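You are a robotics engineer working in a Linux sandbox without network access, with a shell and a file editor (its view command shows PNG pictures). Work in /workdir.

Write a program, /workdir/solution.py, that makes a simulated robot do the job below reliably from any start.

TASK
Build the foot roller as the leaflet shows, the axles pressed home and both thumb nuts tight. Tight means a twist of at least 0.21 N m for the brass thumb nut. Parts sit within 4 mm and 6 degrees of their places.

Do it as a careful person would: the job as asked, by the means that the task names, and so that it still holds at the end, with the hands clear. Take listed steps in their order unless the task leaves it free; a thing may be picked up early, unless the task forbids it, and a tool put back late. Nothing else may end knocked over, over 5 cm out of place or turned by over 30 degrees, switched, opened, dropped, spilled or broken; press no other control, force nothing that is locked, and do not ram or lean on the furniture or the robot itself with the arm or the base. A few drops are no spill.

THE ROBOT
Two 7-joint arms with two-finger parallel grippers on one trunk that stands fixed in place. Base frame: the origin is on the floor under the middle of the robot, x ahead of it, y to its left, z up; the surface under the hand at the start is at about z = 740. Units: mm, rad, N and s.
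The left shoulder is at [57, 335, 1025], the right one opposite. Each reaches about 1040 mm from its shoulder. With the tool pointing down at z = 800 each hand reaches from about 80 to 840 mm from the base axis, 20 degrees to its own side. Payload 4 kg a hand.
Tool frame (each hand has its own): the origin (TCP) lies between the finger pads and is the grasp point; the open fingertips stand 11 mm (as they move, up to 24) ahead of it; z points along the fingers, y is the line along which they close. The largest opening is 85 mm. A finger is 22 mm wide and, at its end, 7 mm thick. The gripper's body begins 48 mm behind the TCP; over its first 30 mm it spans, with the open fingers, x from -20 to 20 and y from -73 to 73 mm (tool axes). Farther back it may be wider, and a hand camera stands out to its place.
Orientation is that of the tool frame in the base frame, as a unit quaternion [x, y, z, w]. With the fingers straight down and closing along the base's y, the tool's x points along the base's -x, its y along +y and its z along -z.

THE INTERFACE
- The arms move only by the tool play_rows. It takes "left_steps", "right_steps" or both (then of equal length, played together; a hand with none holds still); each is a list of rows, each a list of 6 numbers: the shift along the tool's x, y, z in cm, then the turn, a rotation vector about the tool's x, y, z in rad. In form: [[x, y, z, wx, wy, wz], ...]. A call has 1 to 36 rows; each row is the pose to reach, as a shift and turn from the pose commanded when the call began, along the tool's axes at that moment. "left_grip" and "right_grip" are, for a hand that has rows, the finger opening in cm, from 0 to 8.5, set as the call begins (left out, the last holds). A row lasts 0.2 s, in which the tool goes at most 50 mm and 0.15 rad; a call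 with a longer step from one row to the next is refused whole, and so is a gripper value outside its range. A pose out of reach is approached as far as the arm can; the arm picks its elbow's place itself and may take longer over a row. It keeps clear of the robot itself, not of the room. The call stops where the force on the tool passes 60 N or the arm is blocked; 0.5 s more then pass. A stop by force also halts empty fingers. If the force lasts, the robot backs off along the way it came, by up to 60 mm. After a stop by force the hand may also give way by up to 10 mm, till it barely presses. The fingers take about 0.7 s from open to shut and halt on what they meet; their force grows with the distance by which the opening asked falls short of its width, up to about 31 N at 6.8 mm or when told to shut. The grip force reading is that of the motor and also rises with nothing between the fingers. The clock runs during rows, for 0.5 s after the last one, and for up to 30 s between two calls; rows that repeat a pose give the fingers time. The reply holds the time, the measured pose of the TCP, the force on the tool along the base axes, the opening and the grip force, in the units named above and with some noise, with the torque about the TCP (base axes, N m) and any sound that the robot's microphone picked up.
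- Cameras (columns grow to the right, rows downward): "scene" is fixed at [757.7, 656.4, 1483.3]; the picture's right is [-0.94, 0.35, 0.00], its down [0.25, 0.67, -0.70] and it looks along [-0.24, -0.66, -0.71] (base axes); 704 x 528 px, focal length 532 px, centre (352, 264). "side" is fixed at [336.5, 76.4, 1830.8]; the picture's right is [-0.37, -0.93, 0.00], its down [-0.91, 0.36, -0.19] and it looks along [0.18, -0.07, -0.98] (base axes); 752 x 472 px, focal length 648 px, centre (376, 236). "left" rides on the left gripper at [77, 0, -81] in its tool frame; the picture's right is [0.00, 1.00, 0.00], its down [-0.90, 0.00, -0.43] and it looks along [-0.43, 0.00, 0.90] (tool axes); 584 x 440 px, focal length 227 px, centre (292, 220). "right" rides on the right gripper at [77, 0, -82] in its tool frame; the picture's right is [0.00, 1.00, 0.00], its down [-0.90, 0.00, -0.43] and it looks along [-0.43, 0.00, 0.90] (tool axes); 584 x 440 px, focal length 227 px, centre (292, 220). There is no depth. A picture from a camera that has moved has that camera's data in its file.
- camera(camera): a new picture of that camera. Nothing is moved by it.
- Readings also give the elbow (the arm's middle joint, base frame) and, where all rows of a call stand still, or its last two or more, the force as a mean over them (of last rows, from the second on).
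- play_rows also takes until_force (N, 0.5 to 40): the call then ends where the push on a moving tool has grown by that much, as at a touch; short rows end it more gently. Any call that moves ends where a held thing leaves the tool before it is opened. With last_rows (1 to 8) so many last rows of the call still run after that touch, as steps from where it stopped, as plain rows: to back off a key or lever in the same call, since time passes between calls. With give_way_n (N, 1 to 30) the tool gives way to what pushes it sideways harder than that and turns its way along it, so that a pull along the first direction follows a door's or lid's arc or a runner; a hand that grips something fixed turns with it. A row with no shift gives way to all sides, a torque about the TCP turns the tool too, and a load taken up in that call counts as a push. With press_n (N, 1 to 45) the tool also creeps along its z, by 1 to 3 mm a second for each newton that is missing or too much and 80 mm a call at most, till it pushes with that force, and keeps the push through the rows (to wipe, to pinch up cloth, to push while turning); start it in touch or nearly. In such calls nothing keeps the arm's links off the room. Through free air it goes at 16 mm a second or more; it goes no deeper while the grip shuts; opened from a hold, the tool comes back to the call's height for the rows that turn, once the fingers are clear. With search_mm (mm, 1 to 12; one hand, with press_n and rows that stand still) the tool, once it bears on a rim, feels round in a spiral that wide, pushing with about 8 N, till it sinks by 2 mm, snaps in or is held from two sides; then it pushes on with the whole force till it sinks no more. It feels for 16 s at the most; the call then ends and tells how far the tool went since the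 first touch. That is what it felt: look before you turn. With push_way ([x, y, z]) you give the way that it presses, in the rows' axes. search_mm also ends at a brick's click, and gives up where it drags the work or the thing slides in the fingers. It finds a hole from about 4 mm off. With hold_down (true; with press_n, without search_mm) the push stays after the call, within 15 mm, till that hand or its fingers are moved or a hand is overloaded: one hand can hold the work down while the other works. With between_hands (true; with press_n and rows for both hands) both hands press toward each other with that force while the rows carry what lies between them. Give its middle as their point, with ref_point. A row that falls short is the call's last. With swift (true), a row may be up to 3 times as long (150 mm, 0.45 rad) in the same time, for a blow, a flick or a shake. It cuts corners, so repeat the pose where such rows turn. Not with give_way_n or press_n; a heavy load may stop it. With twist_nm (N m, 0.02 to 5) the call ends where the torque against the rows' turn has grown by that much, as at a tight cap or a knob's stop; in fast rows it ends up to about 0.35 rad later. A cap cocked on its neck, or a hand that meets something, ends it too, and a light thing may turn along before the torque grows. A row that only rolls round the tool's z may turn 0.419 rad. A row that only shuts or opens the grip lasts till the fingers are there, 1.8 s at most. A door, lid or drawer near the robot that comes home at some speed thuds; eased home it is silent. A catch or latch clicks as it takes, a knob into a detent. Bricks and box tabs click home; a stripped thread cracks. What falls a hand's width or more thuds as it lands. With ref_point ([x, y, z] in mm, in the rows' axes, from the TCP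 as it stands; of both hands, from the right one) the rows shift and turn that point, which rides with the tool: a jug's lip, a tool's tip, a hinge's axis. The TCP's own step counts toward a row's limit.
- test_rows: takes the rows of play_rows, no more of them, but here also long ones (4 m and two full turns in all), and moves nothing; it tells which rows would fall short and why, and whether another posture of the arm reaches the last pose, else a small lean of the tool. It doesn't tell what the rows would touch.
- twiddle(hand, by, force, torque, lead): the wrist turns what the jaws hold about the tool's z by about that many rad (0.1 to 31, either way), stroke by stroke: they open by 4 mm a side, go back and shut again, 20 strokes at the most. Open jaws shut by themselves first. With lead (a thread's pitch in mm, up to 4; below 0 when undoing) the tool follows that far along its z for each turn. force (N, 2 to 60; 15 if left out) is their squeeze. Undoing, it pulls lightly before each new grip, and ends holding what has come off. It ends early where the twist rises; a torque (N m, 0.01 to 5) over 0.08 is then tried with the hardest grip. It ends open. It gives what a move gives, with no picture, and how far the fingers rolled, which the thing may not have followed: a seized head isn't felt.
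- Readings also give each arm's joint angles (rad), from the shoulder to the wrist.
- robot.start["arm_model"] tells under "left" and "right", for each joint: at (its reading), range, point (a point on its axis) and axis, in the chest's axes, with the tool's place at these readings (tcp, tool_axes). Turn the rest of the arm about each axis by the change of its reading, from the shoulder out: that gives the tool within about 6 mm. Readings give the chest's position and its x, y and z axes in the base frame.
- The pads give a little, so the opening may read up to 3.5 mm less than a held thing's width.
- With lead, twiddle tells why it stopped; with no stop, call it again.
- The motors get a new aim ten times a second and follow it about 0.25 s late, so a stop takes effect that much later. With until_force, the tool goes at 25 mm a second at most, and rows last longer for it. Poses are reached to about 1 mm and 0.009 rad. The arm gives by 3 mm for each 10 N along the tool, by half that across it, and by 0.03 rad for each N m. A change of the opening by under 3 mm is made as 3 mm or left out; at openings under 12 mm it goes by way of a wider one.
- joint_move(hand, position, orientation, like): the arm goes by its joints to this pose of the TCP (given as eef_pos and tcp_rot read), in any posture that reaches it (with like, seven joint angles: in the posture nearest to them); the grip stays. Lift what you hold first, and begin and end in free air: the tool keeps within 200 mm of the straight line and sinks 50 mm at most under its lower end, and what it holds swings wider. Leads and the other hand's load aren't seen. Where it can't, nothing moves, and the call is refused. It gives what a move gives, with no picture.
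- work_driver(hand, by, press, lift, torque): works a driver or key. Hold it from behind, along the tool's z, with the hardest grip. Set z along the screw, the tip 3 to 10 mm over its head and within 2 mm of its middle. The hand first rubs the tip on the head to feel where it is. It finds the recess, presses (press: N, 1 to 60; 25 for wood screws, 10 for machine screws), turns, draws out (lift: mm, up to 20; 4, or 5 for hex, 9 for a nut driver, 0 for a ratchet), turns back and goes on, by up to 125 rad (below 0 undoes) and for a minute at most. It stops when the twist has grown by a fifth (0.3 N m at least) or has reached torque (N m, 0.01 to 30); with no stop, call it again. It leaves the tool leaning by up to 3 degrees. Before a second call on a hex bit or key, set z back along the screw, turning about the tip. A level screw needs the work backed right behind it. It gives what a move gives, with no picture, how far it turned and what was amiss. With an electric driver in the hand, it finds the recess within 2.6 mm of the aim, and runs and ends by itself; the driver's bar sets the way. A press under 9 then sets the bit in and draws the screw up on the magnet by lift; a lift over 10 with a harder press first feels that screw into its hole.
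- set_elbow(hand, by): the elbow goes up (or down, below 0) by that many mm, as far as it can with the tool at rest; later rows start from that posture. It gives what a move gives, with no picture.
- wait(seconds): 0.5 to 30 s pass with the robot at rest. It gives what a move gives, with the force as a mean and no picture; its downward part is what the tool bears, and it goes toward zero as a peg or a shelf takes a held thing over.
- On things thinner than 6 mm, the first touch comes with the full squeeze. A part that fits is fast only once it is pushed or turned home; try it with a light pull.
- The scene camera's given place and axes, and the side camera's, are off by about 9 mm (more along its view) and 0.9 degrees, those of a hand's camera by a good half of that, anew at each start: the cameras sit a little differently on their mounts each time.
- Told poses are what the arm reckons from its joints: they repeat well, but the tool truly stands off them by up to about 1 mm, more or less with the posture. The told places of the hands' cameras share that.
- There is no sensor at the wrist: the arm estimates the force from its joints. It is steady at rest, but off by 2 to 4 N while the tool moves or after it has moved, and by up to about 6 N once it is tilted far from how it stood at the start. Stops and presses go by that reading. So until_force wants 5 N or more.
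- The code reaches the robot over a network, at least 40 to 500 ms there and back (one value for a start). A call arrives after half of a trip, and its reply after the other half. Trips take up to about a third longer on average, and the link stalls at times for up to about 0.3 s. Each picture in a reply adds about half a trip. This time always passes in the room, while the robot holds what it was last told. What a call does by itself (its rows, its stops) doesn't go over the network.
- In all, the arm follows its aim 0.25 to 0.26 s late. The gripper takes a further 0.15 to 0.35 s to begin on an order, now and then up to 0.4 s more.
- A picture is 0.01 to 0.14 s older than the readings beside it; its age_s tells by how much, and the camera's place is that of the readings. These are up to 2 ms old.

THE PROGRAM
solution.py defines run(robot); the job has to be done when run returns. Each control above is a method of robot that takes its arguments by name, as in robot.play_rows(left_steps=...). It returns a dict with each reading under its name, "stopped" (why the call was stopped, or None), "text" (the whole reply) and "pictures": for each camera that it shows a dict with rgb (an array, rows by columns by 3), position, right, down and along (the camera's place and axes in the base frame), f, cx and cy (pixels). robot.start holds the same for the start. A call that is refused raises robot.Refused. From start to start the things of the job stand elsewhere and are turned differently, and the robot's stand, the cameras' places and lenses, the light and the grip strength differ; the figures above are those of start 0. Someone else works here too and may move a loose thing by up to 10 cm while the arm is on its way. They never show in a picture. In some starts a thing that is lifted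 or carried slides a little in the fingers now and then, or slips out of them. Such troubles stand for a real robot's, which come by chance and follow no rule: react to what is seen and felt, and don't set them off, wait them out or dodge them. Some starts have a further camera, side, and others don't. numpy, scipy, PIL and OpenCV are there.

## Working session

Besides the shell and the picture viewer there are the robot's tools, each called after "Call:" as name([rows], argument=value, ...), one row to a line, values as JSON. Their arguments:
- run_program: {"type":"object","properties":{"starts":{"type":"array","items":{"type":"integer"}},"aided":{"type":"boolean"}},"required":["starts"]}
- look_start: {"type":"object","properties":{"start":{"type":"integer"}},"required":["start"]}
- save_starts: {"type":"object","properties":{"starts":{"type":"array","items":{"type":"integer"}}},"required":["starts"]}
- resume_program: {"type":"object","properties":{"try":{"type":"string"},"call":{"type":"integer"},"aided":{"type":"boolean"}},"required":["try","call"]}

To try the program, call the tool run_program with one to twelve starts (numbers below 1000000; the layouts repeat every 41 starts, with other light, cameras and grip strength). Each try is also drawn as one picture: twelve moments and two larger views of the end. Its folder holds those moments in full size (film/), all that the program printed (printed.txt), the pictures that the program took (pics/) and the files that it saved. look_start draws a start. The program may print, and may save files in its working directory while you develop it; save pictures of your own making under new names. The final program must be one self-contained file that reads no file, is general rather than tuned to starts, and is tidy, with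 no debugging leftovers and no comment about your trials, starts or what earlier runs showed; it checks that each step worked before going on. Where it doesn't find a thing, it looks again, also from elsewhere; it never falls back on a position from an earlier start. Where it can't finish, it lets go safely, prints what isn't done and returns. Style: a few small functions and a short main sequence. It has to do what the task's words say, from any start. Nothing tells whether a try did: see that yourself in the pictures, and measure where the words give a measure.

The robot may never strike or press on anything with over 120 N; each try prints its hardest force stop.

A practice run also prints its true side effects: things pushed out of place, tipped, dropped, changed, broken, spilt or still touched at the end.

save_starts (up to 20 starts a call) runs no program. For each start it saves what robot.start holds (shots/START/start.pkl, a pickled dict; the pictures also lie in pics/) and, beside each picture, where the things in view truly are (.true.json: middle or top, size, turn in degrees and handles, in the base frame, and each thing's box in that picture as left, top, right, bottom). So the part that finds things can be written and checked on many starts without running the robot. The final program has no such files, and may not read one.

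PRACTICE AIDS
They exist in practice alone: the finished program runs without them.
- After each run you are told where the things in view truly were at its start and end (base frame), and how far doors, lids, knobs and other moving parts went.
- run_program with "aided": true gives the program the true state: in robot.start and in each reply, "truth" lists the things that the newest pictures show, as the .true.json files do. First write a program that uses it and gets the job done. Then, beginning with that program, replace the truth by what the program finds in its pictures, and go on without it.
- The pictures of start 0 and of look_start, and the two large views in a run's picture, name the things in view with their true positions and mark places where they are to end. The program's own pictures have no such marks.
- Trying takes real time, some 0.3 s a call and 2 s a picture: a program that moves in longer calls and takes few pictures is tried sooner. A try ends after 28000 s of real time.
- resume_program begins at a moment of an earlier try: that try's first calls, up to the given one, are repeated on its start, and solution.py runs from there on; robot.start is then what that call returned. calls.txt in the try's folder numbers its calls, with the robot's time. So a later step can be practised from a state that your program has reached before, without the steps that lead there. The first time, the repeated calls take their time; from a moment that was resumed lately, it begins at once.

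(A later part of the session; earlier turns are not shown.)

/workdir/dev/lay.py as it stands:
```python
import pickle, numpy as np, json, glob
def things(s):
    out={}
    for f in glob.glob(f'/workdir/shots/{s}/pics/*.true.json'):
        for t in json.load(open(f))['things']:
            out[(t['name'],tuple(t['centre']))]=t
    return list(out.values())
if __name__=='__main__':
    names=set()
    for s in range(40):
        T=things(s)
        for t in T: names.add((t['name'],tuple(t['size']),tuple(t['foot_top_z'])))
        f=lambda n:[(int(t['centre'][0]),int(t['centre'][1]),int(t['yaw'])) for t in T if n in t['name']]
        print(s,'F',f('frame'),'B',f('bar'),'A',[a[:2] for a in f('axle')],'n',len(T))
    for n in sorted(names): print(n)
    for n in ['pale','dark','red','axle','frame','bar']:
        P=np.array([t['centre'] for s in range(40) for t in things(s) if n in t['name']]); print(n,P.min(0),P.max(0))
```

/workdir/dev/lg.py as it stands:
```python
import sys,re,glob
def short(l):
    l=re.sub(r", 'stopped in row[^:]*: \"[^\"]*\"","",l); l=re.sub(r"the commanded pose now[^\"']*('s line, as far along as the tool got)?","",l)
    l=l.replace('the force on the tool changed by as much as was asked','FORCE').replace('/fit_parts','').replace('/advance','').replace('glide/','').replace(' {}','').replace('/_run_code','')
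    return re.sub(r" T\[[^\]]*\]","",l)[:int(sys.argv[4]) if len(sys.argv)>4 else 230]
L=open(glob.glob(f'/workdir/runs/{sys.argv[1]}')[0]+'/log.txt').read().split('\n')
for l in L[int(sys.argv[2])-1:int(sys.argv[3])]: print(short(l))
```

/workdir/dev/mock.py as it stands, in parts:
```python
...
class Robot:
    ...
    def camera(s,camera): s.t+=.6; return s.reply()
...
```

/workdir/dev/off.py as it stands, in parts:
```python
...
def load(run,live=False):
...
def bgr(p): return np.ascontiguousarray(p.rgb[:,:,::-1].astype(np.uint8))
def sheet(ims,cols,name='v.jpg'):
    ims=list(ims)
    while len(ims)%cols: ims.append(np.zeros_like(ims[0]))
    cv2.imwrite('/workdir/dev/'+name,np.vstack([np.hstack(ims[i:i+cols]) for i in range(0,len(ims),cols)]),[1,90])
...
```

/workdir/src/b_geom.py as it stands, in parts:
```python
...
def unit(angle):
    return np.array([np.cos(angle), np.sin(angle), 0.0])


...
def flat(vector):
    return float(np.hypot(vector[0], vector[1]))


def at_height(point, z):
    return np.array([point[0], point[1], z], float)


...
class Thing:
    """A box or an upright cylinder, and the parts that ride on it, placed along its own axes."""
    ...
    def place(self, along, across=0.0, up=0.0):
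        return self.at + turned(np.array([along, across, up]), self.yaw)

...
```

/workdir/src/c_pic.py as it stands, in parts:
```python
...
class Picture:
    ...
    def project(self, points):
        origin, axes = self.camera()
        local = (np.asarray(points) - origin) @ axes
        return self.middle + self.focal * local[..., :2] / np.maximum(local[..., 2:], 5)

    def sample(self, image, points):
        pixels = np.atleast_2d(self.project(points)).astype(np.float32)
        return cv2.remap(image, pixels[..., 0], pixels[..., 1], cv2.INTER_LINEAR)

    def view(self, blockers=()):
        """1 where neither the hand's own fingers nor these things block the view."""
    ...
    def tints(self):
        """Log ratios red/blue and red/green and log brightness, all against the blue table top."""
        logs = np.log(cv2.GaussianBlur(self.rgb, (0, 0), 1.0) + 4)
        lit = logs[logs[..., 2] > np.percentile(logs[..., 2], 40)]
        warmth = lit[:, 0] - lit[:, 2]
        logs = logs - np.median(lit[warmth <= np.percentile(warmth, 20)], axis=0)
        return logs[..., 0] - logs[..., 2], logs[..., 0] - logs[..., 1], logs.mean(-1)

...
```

View /workdir/runs/012_start22/film.png

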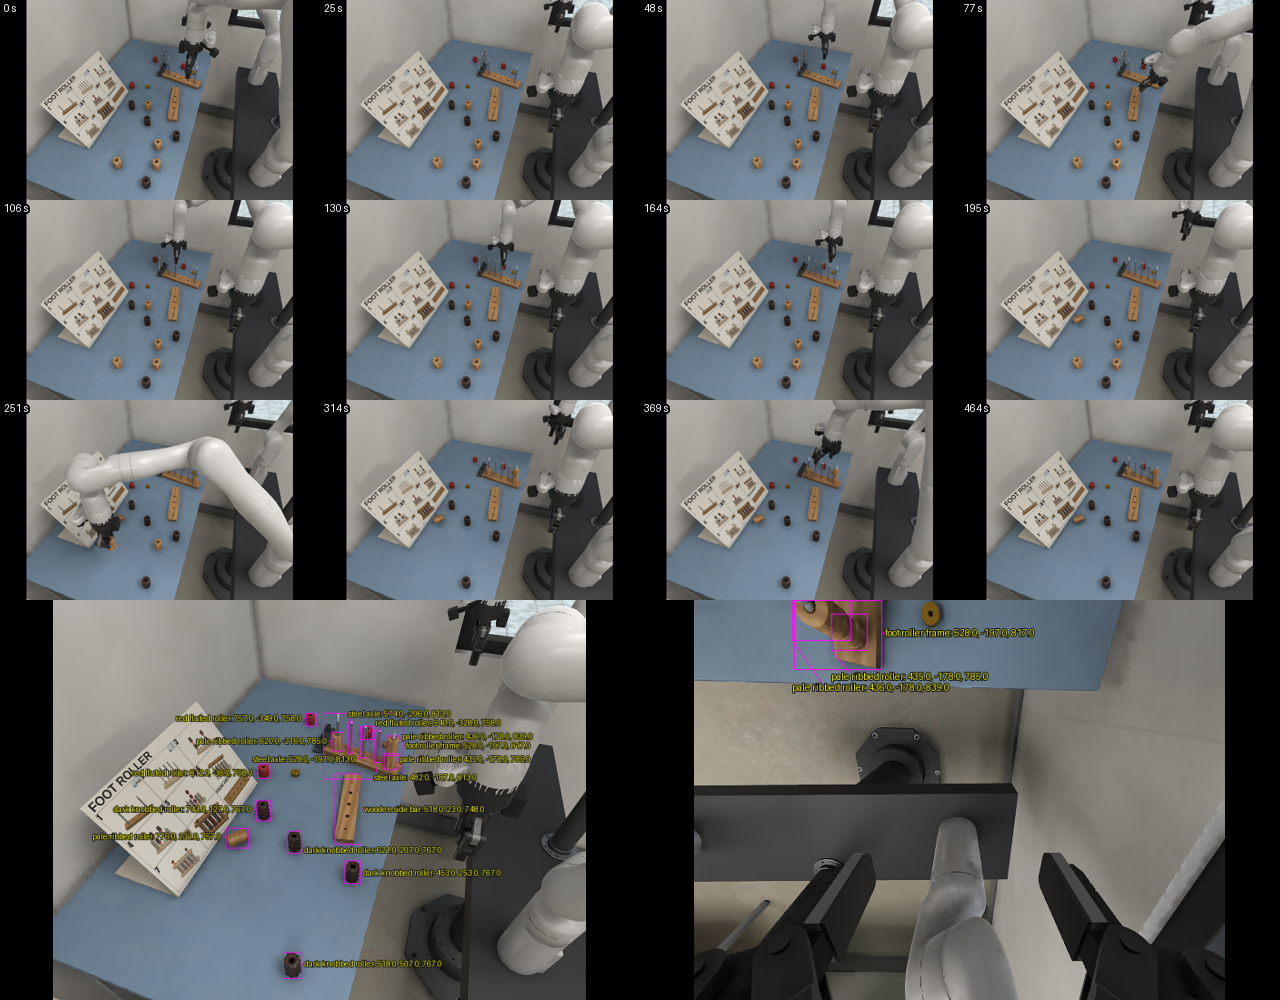

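```bash
cd /workdir && cat > dev/t7.py <<'E'
import sys,pickle,glob,numpy as np
np.set_printoptions(precision=1,suppress=True)
for run in sorted(glob.glob(f'/workdir/runs/{sys.argv[1]}')):
    rec=pickle.load(open(run+'/rec.pkl','rb')); prev=None; out=[]
    for i,r in enumerate(rec):
        T=r['truth']; T=T['things'] if isinstance(T,dict) else T
        if not T or r['opening']>54: continue
        c=[t for t in T if 'frame' not in t['name']]
        if not c: continue
        t=min(c,key=lambda t:np.linalg.norm(np.array(t['centre'])-r['tcp']))
        loc=r['axes'].T@(np.array(t['centre'])-r['tcp'])
        if np.linalg.norm(loc)>75 or r['opening']>min(t['size'][:2])+4 and t['tilt']<5: continue
        if r['tag'].startswith('pick'): prev=(loc,t['yaw'],t['name']); continue
        if prev and prev[2]==t['name']:
            d=loc-prev[0]
            if np.linalg.norm(d)>2 or t['tilt']>1: out.append(f"#{i} {t['name'].split()[0]} d{d} tilt{t['tilt']} o{r['opening']}")
            else: out.append('.')
    print(run.split('/')[-1],' '.join(out))
E
python3 dev/t7.py '012_*'
```

```text
012_start0 . . . . . . . . . . . . . . . #90 wooden d[ 0.2 -0.3 -0.6] tilt7 o52.0 #91 wooden d[-0.   0.4 -0.6] tilt15 o52.0 #92 wooden d[-0.   0.6 -0.3] tilt16 o52.0 #93 wooden d[-0.2 -0.3 -0.3] tilt6 o52.0 . #99 wooden d[-0.1 -0.2  0. ] tilt7 o52.0 #100 wooden d[-0.7 -0.  -0.6] tilt15 o52.0 #101 wooden d[-0.5 -0.7 -0. ] tilt15 o52.0 #102 wooden d[-0.3  0.2 -0.3] tilt6 o52.0 . #108 wooden d[-0.3 -0.2 -0.3] tilt7 o52.0 #109 wooden d[-0.2  0.2 -0.2] tilt15 o52.0 #110 wooden d[ 0.   0.5 -0.1] tilt15 o52.0 #111 wooden d[-0.1  0.5 -0.1] tilt5 o52.0 . #117 wooden d[-0.5 -0.2 -0.3] tilt7 o52.0 #118 wooden d[-0.3 -0.1 -0.8] tilt15 o52.0 #119 wooden d[-0.8 -0.  -0.7] tilt15 o52.0 #120 wooden d[-0.4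  0.3  0.3] tilt6 o52.0 . #126 wooden d[-0.1  0.7 -0.9] tilt7 o52.0 #127 wooden d[-0.6 -0.1 -0.7] tilt15 o52.0 #128 wooden d[ 0.2 -0.9 -0.5] tilt15 o52.0 #129 wooden d[ 0.4 -0.3  0. ] tilt5 o52.0 . #135 wooden d[-0.4  0.1 -0.3] tilt7 o52.0 #136 wooden d[-0.5  0.1 -0. ] tilt15 o52.0 #137 wooden d[-0.7 -1.1 -0.8] tilt15 o52.0 #138 wooden d[-0.7  0.1  0.2] tilt5 o52.0 .
012_start1 . . #23 steel d[-0.4  0.5  0. ] tilt19 o9.5 #24 steel d[-0.3 -0.1 -0.1] tilt11 o9.5 #25 steel d[-0.2 -0.4  0.6] tilt11 o9.5 #26 steel d[-0.7  0.1  0.9] tilt21 o9.5 #31 steel d[-0.7  0.8  0.3] tilt19 o9.5 #32 steel d[-1.   0.3  0.5] tilt11 o9.5 #33 steel d[-0.8 -0.3  0.4] tilt11 o9.5 #34 steel d[-0.4  0.2  0.5] tilt21 o9.5 #39 steel d[-0.6 -0.3  1.1] tilt19 o9.5 #40 steel d[-0.3  0.3 -0.2] tilt11 o9.5 #41 steel d[-0.7 -0.2  0. ] tilt11 o9.5 #42 steel d[0.2 0.3 0.1] tilt21 o9.5 #47 steel d[-0.6  0.   0.9] tilt19 o9.5 #48 steel d[0.1 0.2 0.6] tilt11 o9.5 #49 steel d[-0.9  0.   0.3] tilt11 o9.5 #50 steel d[-0.5  0.2  0.2] tilt21 o9.5 #55 steel d[-0.2  0.1  0.2] tilt19 o9.5 #56 steel d[-0.3  0.8  0.2] tilt11 o9.5 #57 steel d[-0.7  0.2  0.7] tilt10 o9.5 #58 steel d[-0.4 -0.2  0. ] tilt21 o9.5 #63 steel d[-1.1  0.3  0.8] tilt19 o9.5 #64 steel d[0.2 0.3 0.6] tilt11 o9.5 #65 steel d[-0.9 -0.1  0.2] tilt11 o9.5 #66 steel d[-0.3  0.1  1.1] tilt21 o9.5
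012_start11 . . . . . . #48 pale d[-1.1 -0.5  4.4] tilt1 o33.6 . . . . . .
012_start15 . . . . . . . . . .
012_start16 . .
012_start2 . . . #31 pale d[ 0.2 -0.1  4.4] tilt0 o33.6 . . . . . . #62 dark d[0.3 0.2 0.1] tilt19 o33.6 #63 dark d[-0.2 -0.3 -0.5] tilt11 o33.6 #64 dark d[-0.1  0.5 -0.3] tilt11 o33.6 #65 dark d[0.2 0.  0.1] tilt21 o33.6 .
012_start22 . . . . . .
012_start28 . . . . . . #44 pale d[ 0.4 -1.  -0.2] tilt36 o35.2 #45 pale d[ 0.7 -0.4 -0.3] tilt28 o35.2 #46 pale d[ 0.1  0.5 -0.1] tilt28 o35.2 #47 pale d[ 0.2 -0.8 -0. ] tilt38 o35.2 #52 pale d[-0.2 -0.7 -0.1] tilt36 o35.2 #53 pale d[0.2 0.5 0.5] tilt28 o35.2 #54 pale d[-0.5  0.   0.1] tilt29 o35.2 #55 pale d[ 0.1 -0.5 -0.2] tilt38 o35.2 #60 pale d[-0.2  0.1 -0. ] tilt36 o35.2 #61 pale d[ 0.  -0.6  0.6] tilt28 o35.2 #62 pale d[-0.2  0.   0.4] tilt28 o35.2 #63 pale d[-0.1 -0.4 -0.4] tilt38 o35.2 #68 pale d[0.1 0.1 0. ] tilt36 o35.2 #69 pale d[-0.6 -0.8  0.3] tilt28 o35.2 #70 pale d[-0.7 -0.1  0.3] tilt28 o35.2 #71 pale d[ 0.1 -0.4  0.1] tilt38 o35.2 #76 pale d[-0.3 -0.5  0.1] tilt36 o35.2 #77 pale d[ 0.1 -0.2  0.1] tilt28 o35.2 #78 pale d[-0.5 -0.4  0.5] tilt28 o35.2 #79 pale d[-0.7 -0.  -0. ] tilt38 o35.2
012_start34 . . . . . . . . . . . . . #84 red d[-0.5  0.7 11.4] tilt0 o34.8 . #90 wooden d[ 0.8 -0.1 -0.3] tilt7 o52.1 #91 wooden d[ 1.4 -0.6 -0. ] tilt15 o52.1 #92 wooden d[ 0.6 -0.3 -0.4] tilt15 o52.1 #93 wooden d[ 0.2 -0.8  0.1] tilt5 o52.1 #98 wooden d[0.9 0.2 4.8] tilt0 o52.1 #99 wooden d[ 0.4 -0.5  9. ] tilt7 o52.1 #100 wooden d[ 0.8 -0.6  8.4] tilt15 o52.1 #101 wooden d[ 0.7 -0.4  8.4] tilt15 o52.1 #102 wooden d[ 1.3 -0.1  8.3] tilt5 o52.1
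012_start36 .
012_start6 . .
012_start9 . . . . . . . . . . . . . . . #87 wooden d[0.8 0.5 0.4] tilt6 o52.1 #88 wooden d[0.6 0.4 0.1] tilt15 o52.1 #89 wooden d[0.7 0.7 0. ] tilt15 o52.1 #90 wooden d[1.3 0.5 0.5] tilt5 o52.1 . #96 wooden d[ 0.2  0.6 -0.4] tilt7 o52.1 #97 wooden d[ 0.3  0.6 -0.4] tilt15 o52.1 #98 wooden d[0.6 0.5 0.1] tilt15 o52.1 #99 wooden d[ 0.3  0.8 -0.3] tilt5 o52.1 . #105 wooden d[ 0.   0.6 -0.4] tilt7 o52.1 #106 wooden d[ 0.   0.  -0.3] tilt15 o52.1 #107 wooden d[ 0.4 -0.1 -0.3] tilt15 o52.1 #108 wooden d[ 0.7  0.1 -0.3] tilt5 o52.1 . #114 wooden d[-0.2  0.6  0. ] tilt7 o52.1 #115 wooden d[ 0.4  0.  -0.3] tilt15 o52.1 #116 wooden d[ 0.4  0.2 -0.2] tilt15 o52.1 #117 wooden d[0.4 1.  0.4] tilt5 o52.1 . #123 wooden d[ 0.3 -0.   0.6] tilt7 o52.1 #124 wooden d[ 0.6 -0.  -0.4] tilt14 o52.1 #125 wooden d[ 0.2  0.5 -0.2] tilt15 o52.1 #126 wooden d[ 0.6  1.1 -0.6] tilt5 o52.1 . #132 wooden d[ 0.5 -0.1  0.3] tilt7 o52.1 #133 wooden d[0.8 0.5 0.1] tilt15 o52.1 #134 wooden d[ 0.1 -0.  -0.1] tilt15 o52.1 #135 wooden d[0.5 0.6 0.1] tilt5 o52.1 .
```

```bash
cd /workdir; python3 dev/lg.py 012_start1 62 82 200; echo; grep -n "mount" runs/012_start28/log.txt | sed -n '/t2[0-9][0-9]/p' | tail -n 4 | cut -c1-220; echo; grep -h -c snap runs/012_*/log.txt | tr '\n' ' '; grep -h snap runs/012_*/log.txt | awk '{print $4}' | sort | uniq -c
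```

```text
62 t134.2 l mount_axle/mount p[748.3, 176.7, 912.3] h-0.224 l0.298 F[0.8, -0.5, -0.8] o21.6 g0.1
63 t136.1 l mount_axle/mount {'left_grip': 0.0} p[752.6, 174.8, 912.7] h-0.226 l0.304 F[-0.1, -0.2, -0.1] o0.0 g28.7
64 t138.5 l feel/mount_axle/mount {'until_force': 8} p[754.2, 176.3, 906.3] h-0.224 l0.305 F[-0.4, -1.2, 7.2] o0.0 g26.4
65 t141.4 l press/mount_axle/mount {'press_n': 45, 'push_way': [-0.29999269759750957, 0.004063336837819648, 0.9539328439056448]} p[753.7, 175.8, 857.0] h-0.225 l0.303 F[-0.2, -0.6, -0.1] o0.0 g29.0 {'
66 t142.7 l rise/mount p[752.6, 175.9, 933.2] h-0.226 l0.304 F[0.2, -0.6, 1.0] o0.0 g29.3
67 look #19
68 t145.8 l travel/pick {'left_grip': 2.4} p[709.8, -58.0, 932.5] h-0.539 l0.443 F[-0.6, -1.1, 0.2] o24.1 g0.0
69 look #20
70 t149.9 l feel/pick/fetch {'until_force': 8} p[709.8, -57.6, 872.8] h-0.539 l0.451 F[0.9, -0.4, 0.5] o24.1 g0.0
71 t151.5 l grip/pick/fetch {'left_grip': 0.0} p[709.8, -57.8, 873.2] h-0.540 l0.456 F[0.5, -1.4, 0.7] o9.5 g36.1
72 look #21
73 t153.7 l rise/pick p[710.3, -57.7, 1033.1] h-0.539 l0.449 F[0.5, -1.7, -1.4] o9.5 g36.0
74 t156.1 l travel/mount p[787.1, 154.7, 1034.7] h-0.514 l0.456 F[-0.3, -1.3, 0.0] o9.5 g35.5
75 look #22
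76 t160.0 l travel/overlook p[332.3, 291.5, 1045.6] h-0.145 l0.117 F[-0.4, -0.6, -0.1] o9.5 g36.0
77 t161.2 l travel/overlook p[334.6, 292.7, 1045.5] h-0.146 l0.120 F[-0.2, -0.6, -0.3] o9.5 g35.8
78 look #23
79 t164.0 l travel/overlook p[571.4, 255.9, 1044.9] h-0.154 l0.258 F[0.8, -2.2, -0.4] o9.5 g35.7
80 look #24
81 t167.0 l travel/overlook p[494.2, 2.3, 1044.6] h-0.651 l0.262 F[0.1, -0.8, -0.4] o9.5 g36.0
82 look #25

145:145 t233.5 r glide/travel/mount {} p[717.1, -228.1, 964.0] h-0.639 l0.751 F[-0.3, -1.1, -1.2] T[0.03, -0.07, 0.23] o35.2 g25.2 {}
166:166 t268.4 r glide/travel/mount {} p[747.8, -229.9, 958.8] h0.150 l0.006 F[-2.3, -1.7, -1.0] T[0.15, -0.33, 0.15] o35.2 g26.0 {'right hand out of reach, approached as far as the arm can': 'row 12 (row 12: joint 4 at 
167:167 t269.2 r glide/travel/mount {} p[749.3, -230.2, 956.4] h0.150 l0.008 F[-1.6, -0.1, -0.3] T[-0.08, -0.06, 0.09] o35.2 g26.3 {'right hand out of reach, approached as far as the arm can': 'row 1 (row 1: joint 4 at i
168:168 t270.2 r glide/travel/mount {} p[750.4, -230.0, 955.2] h0.150 l0.008 F[-1.3, -0.5, -0.4] T[-0.15, -0.14, 0.13] o35.2 g25.8 {'right hand out of reach, approached as far as the arm can': 'row 1 (row 1: joint 4 at i

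3 1 3 3 2 3 3 3 3 1 2 3       2 glide/feel/lower_onto/mount_axle
     27 glide/feel/mount_axle/mount
      1 press/mount_axle/mount/advance
```

```bash
cd /workdir && python3 - <<'E'
import sys; sys.path.insert(0,'dev')
from off import *
ims=[]
for run,idx in (('012_start1',[22]),('012_start28',[43]),('012_start0',[89]),('012_start2',[61]),('012_start9',[86]),('012_start34',[89])):
    P,m=load(run,live=True)
    for i in idx:
        print(run,i,P[i].tag,P[i].tcp); im=bgr(P[i]); cv2.putText(im,run[4:],(5,20),0,.6,(0,255,255),2); ims.append(im)
sheet(ims,3)
E
```

```text
012_start1 22 mount/advance/fit_parts [ 787.1  154.7 1034.7]
012_start28 43 mount/advance/fit_parts [ 717.1 -228.1  964. ]
012_start0 89 mount/advance/fit_parts [384.   33.2 929.5]
012_start2 61 mount/advance/fit_parts [ 734.8 -211.   964.4]
012_start9 86 mount/advance/fit_parts [ 423.3 -290.9  929.3]
012_start34 89 mount/advance/fit_parts [268.2 -77.5 929.8]
```

View /workdir/dev/v.jpg

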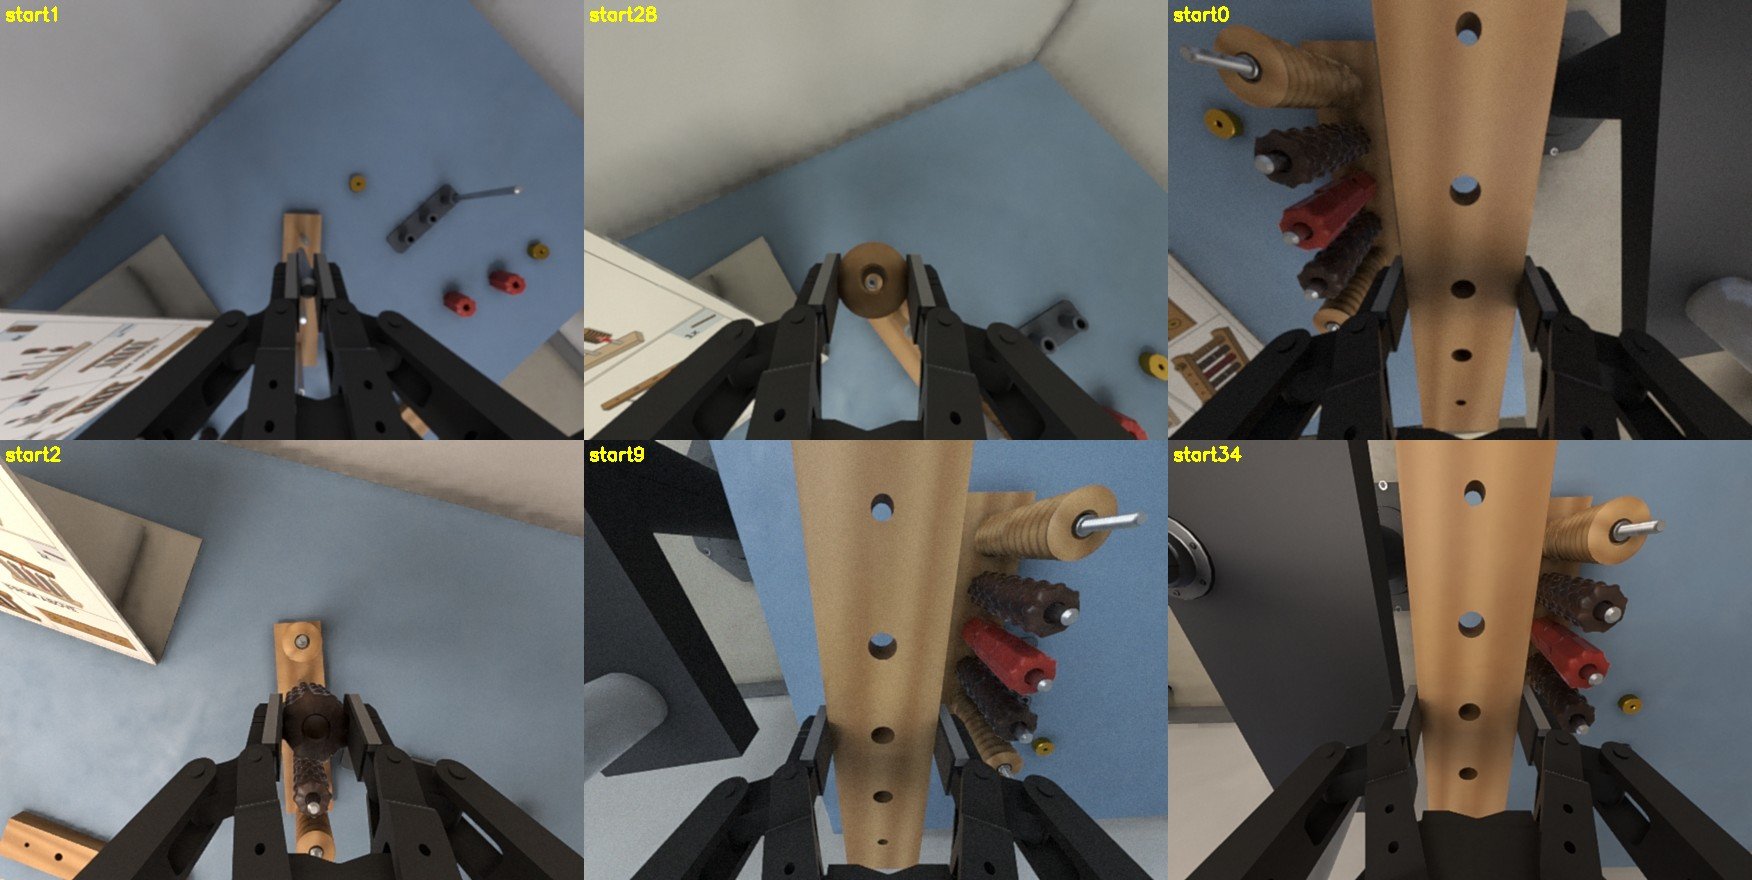

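```bash
cd /workdir && cat > dev/t8.py <<'E'
import sys; sys.path.insert(0,'dev')
from off import *
ims=[]
for run,at in (('012_start16',(582,98,745)),('012_start36',(512,-248,745)),('012_start36',(663,93,754)),('012_start22',(776,232,757)),('012_start11',(530,-239,757)),('012_start15',(386,484,757))):
    P,m=load(run,live=True); at=np.array(at,float)
    Q=[p for p in P[-24:] if (np.abs(p.project(at)-p.middle)<[250,180]).all() and p.sample(p.view(),at[None])[0,0]>.5]
    Q=sorted(Q,key=lambda p:np.linalg.norm(p.told_origin-at))
    for p in [Q[i] for i in np.linspace(0,len(Q)*.7,5).astype(int)]:
        c=p.project(at); r=int(90*p.focal/np.linalg.norm(p.told_origin-at))
        im=cv2.getRectSubPix(bgr(p),(2*r,2*r),tuple(map(float,c))); ims.append(cv2.resize(im,(260,260),interpolation=cv2.INTER_CUBIC))
    T=P[-1].truth
sheet(ims,10)
E
python3 dev/t8.py; grep -h "feel/mount_axle" runs/012_*/log.txt | grep -o "F\[[^]]*\]" | awk -F, '{printf "%s ", $3}'
```

```text
 19.3]  19.8]  20.6]  12.8]  7.2]  24.9]  23.5]  20.8]  23.5]  24.4]  22.8]  15.5]  17.3]  16.1]  12.3]  19.8]  21.3]  23.5]  17.3]  16.0]  16.5]  19.0]  20.1]  13.3]  21.4]  14.4]  20.8]  22.3]  20.9] 
```

View /workdir/dev/v.jpg

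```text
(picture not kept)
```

```bash
cd /workdir && cat > dev/t9.py <<'E'
import sys; sys.path.insert(0,'dev')
from off import *
ims=[]
def steel(p):
    warm,red,light=p.tints
    g=np.clip((light+2)*64,0,255).astype(np.uint8); d=(g.astype(np.float32)-cv2.medianBlur(g,31))/64
    return ((warm>0.13)|(np.abs(d)>0.13))&(warm<0.6)&(light>-1.3)
for run,at,sl in (('012_start16',(582,98,745),slice(-8,None)),('012_start36',(663,93,754),slice(-8,None)),('012_start16',(510,260,820),slice(-8,None)),('012_start6',(659,-66,820),slice(-8,None)),('012_start22',(679,-264,820),slice(0,8)),('012_start9',(587,-413,820),slice(0,8))):
    P,m=load(run,live=True); at=np.array(at,float)
    Q=[p for p in P[sl] if (np.abs(p.project(at)-p.middle)<[250,180]).all() and p.sample(p.view(),at[None])[0,0]>.5]
    Q=sorted(Q,key=lambda p:np.linalg.norm(p.told_origin-at))
    for p in [Q[i] for i in np.linspace(0,len(Q)-1,3).astype(int)]:
        c=p.project(at); r=int(100*p.focal/np.linalg.norm(p.told_origin-at))
        for src in (bgr(p),np.dstack([steel(p).astype(np.uint8)*255]*3)):
            im=cv2.getRectSubPix(src,(2*r,2*r),tuple(map(float,c))); ims.append(cv2.resize(im,(200,200),interpolation=cv2.INTER_CUBIC))
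sheet(ims,6)
E
python3 dev/t9.py
```

```text
(no output)
```

View /workdir/dev/v.jpg

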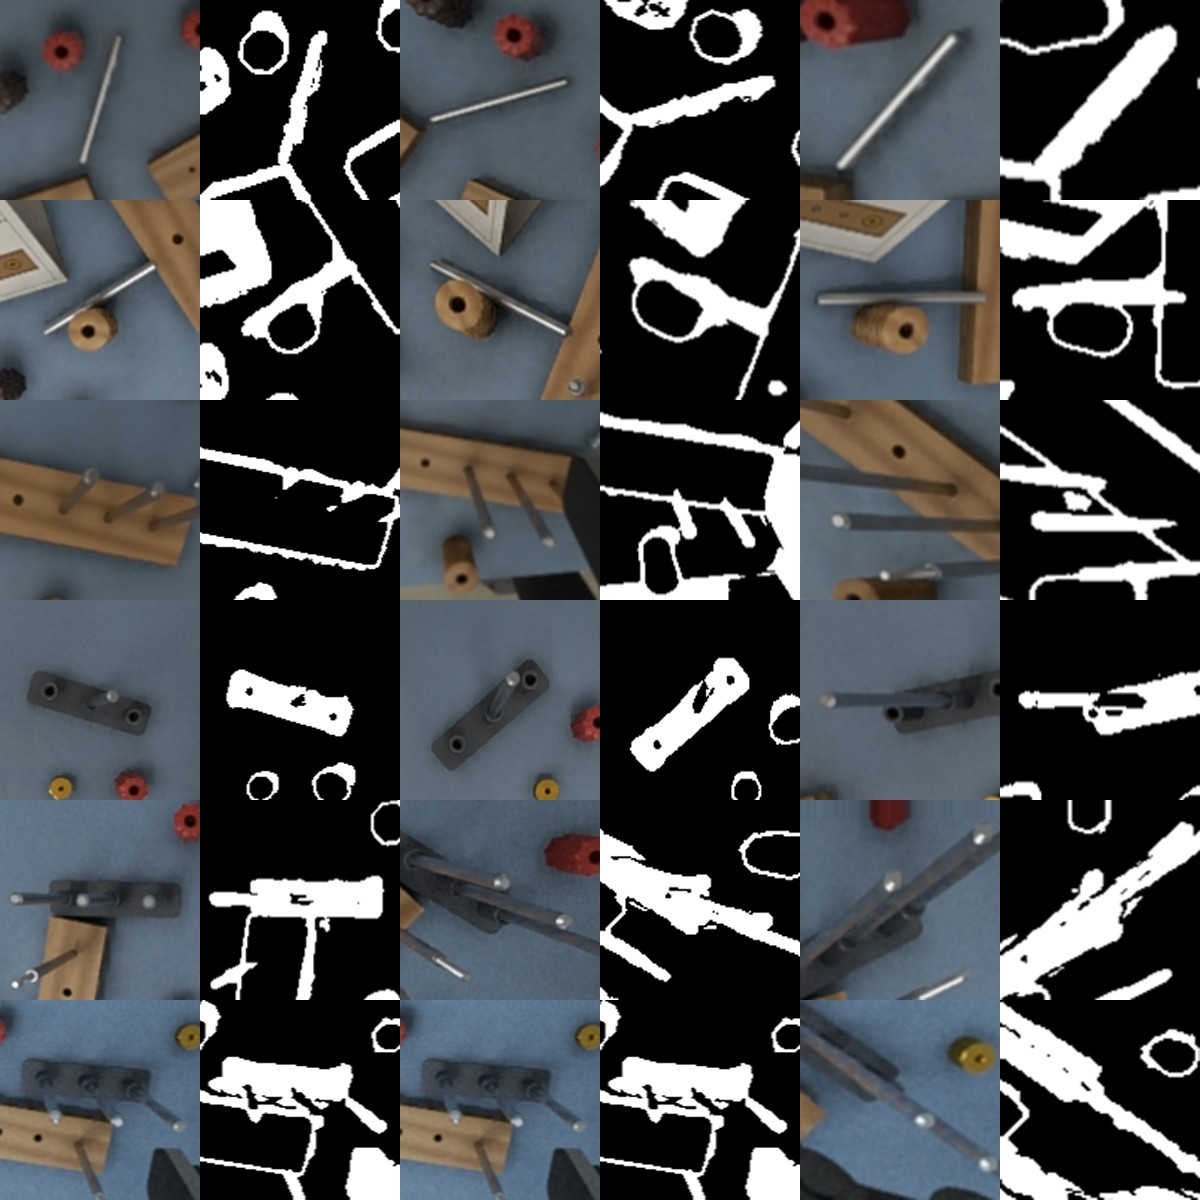

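```bash
cd /workdir && cat > dev/t9.py <<'E'
import sys; sys.path.insert(0,'dev')
from off import *
def T(p):
    t=p.truth; return (t['things'] if isinstance(t,dict) else t) or []
q=lambda v:np.percentile(v,[2,10,50,90,98],axis=0).T.round(2).tolist()
for s in (0,1,2,6,9,11,15,16,22,28,34,36):
    P,m=load(f'012_start{s}',live=True); top=[];ly=[];tab=[]
    for p in P:
        if not p.tag.startswith('overlook'): continue
        tin=np.dstack(p.tints); v=p.view()
        for t in T(p):
            if 'axle' not in t['name']: continue
            c=np.array(t['centre'])
            if np.linalg.norm(c-p.tcp)<80: continue
            if t['tilt']<3: pts=at_height(c,879)[None]; L=top
            elif t['tilt']>80: pts=c+np.linspace(-55,55,12)[:,None]*unit(np.radians(t['yaw'])); L=ly; yy=t
            else: continue
            if np.linalg.norm(c-p.told_origin)>520: continue
            if L is ly:
                best=max((c+np.linspace(-55,55,12)[:,None]*unit(a) for a in np.arange(0,np.pi,.02)),key=lambda x:np.median(p.sample(p.tints[2],x))); pts=best
            ok=p.sample(v,pts)[0]>.9
            L+=list(p.sample(tin,pts)[0][ok])
            if L is top and ok.all():
                tab+=list(p.sample(tin,at_height(c,740)[None]+[-60,0,0])[0])
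    print(s,'top',len(top),q(np.array(top)[:,[0,2]]),'ly',q(np.array(ly)[:,[0,2]]) if ly else '')
print(yy)
E
python3 dev/t9.py
```

```text
0 top 95 [[0.24, 0.28, 0.33, 0.89, 0.98], [-0.67, -0.43, 0.1, 0.69, 0.81]] ly 
1 top 31 [[0.3, 0.31, 0.32, 0.34, 0.34], [-0.12, -0.05, 0.06, 0.18, 0.19]] ly 
2 top 38 [[0.21, 0.27, 0.3, 0.31, 0.32], [-0.0, 0.06, 0.19, 0.32, 0.6]] ly 
6 top 56 [[0.25, 0.28, 0.31, 0.33, 0.34], [-0.21, -0.01, 0.13, 0.61, 0.65]] ly 
9 top 47 [[0.29, 0.31, 0.33, 0.93, 0.98], [-0.42, -0.09, 0.14, 0.27, 0.38]] ly 
11 top 114 [[0.27, 0.29, 0.31, 0.32, 0.33], [-0.14, -0.03, 0.21, 0.59, 0.69]] ly 
15 top 79 [[0.27, 0.29, 0.32, 0.34, 0.35], [-0.18, -0.02, 0.23, 0.68, 0.73]] ly 
16 top 48 [[0.25, 0.27, 0.31, 0.34, 0.36], [-0.22, -0.13, 0.11, 0.77, 0.8]] ly [[0.0, 0.01, 0.27, 0.29, 0.3], [-0.17, -0.15, 0.08, 0.33, 0.42]]
22 top 68 [[0.23, 0.27, 0.3, 0.33, 0.33], [-0.01, 0.04, 0.19, 0.58, 0.73]] ly 
28 top 46 [[0.24, 0.26, 0.29, 0.32, 0.33], [-0.03, -0.02, 0.08, 0.58, 0.76]] ly 
34 top 31 [[0.19, 0.27, 0.31, 0.91, 0.97], [-0.18, -0.07, 0.18, 0.63, 0.75]] ly 
36 top 28 [[0.24, 0.28, 0.32, 0.33, 0.34], [-0.08, -0.03, 0.11, 0.37, 0.76]] ly [[-0.01, -0.01, 0.27, 0.32, 0.44], [-0.2, -0.08, 0.08, 0.54, 0.64]]
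{'name': 'steel axle', 'centre': [663.0, 93.0, 754.0], 'size': [10.0, 10.0, 133.0], 'yaw': -75.0, 'tilt': 98, 'foot_top_z': [740.0, 769.0]}
```

```bash
cd /workdir && cat > dev/t9.py <<'E'
import sys; sys.path.insert(0,'dev')
from off import *
def T(p):
    t=p.truth; return (t['things'] if isinstance(t,dict) else t) or []
ims=[]
def crop(p,at):
    c=p.project(at); r=int(16*p.focal/((at-p.camera()[0])@p.camera()[1][:,2]))
    im=cv2.resize(cv2.getRectSubPix(bgr(p),(2*r+1,2*r+1),tuple(map(float,c))),(130,130),interpolation=cv2.INTER_CUBIC)
    im[64:66,64:66]=(0,0,255); ims.append(im)
for s in (0,1,2,6,9,11,15,16,22,28,34,36):
    P,m=load(f'012_start{s}',live=True)
    p=[p for p in P if p.tag.startswith('pick') and 20<p.opening<26][0]
    t=min((t for t in T(p) if 'axle' in t['name']),key=lambda t:flat(t['centre']-p.tcp)); crop(p,at_height(t['centre'],879))
for s in (0,9,34,11):
    P,m=load(f'012_start{s}',live=True)
    for p in [p for p in P if p.tag.startswith('mount') and 44<p.opening<49][-2:]:
        f=[t for t in T(p) if 'frame' in t['name']][0]; F=Thing('frame',at_height(f['centre'],740),np.radians(f['yaw']))
        for k in range(-2,3): crop(p,F.place(47*k,0,155 if abs(k)==2 else 139))
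        ims.append(cv2.resize(bgr(p),(130,130)))
sheet(ims,12)
E
python3 dev/t9.py
```

```text
(no output)
```

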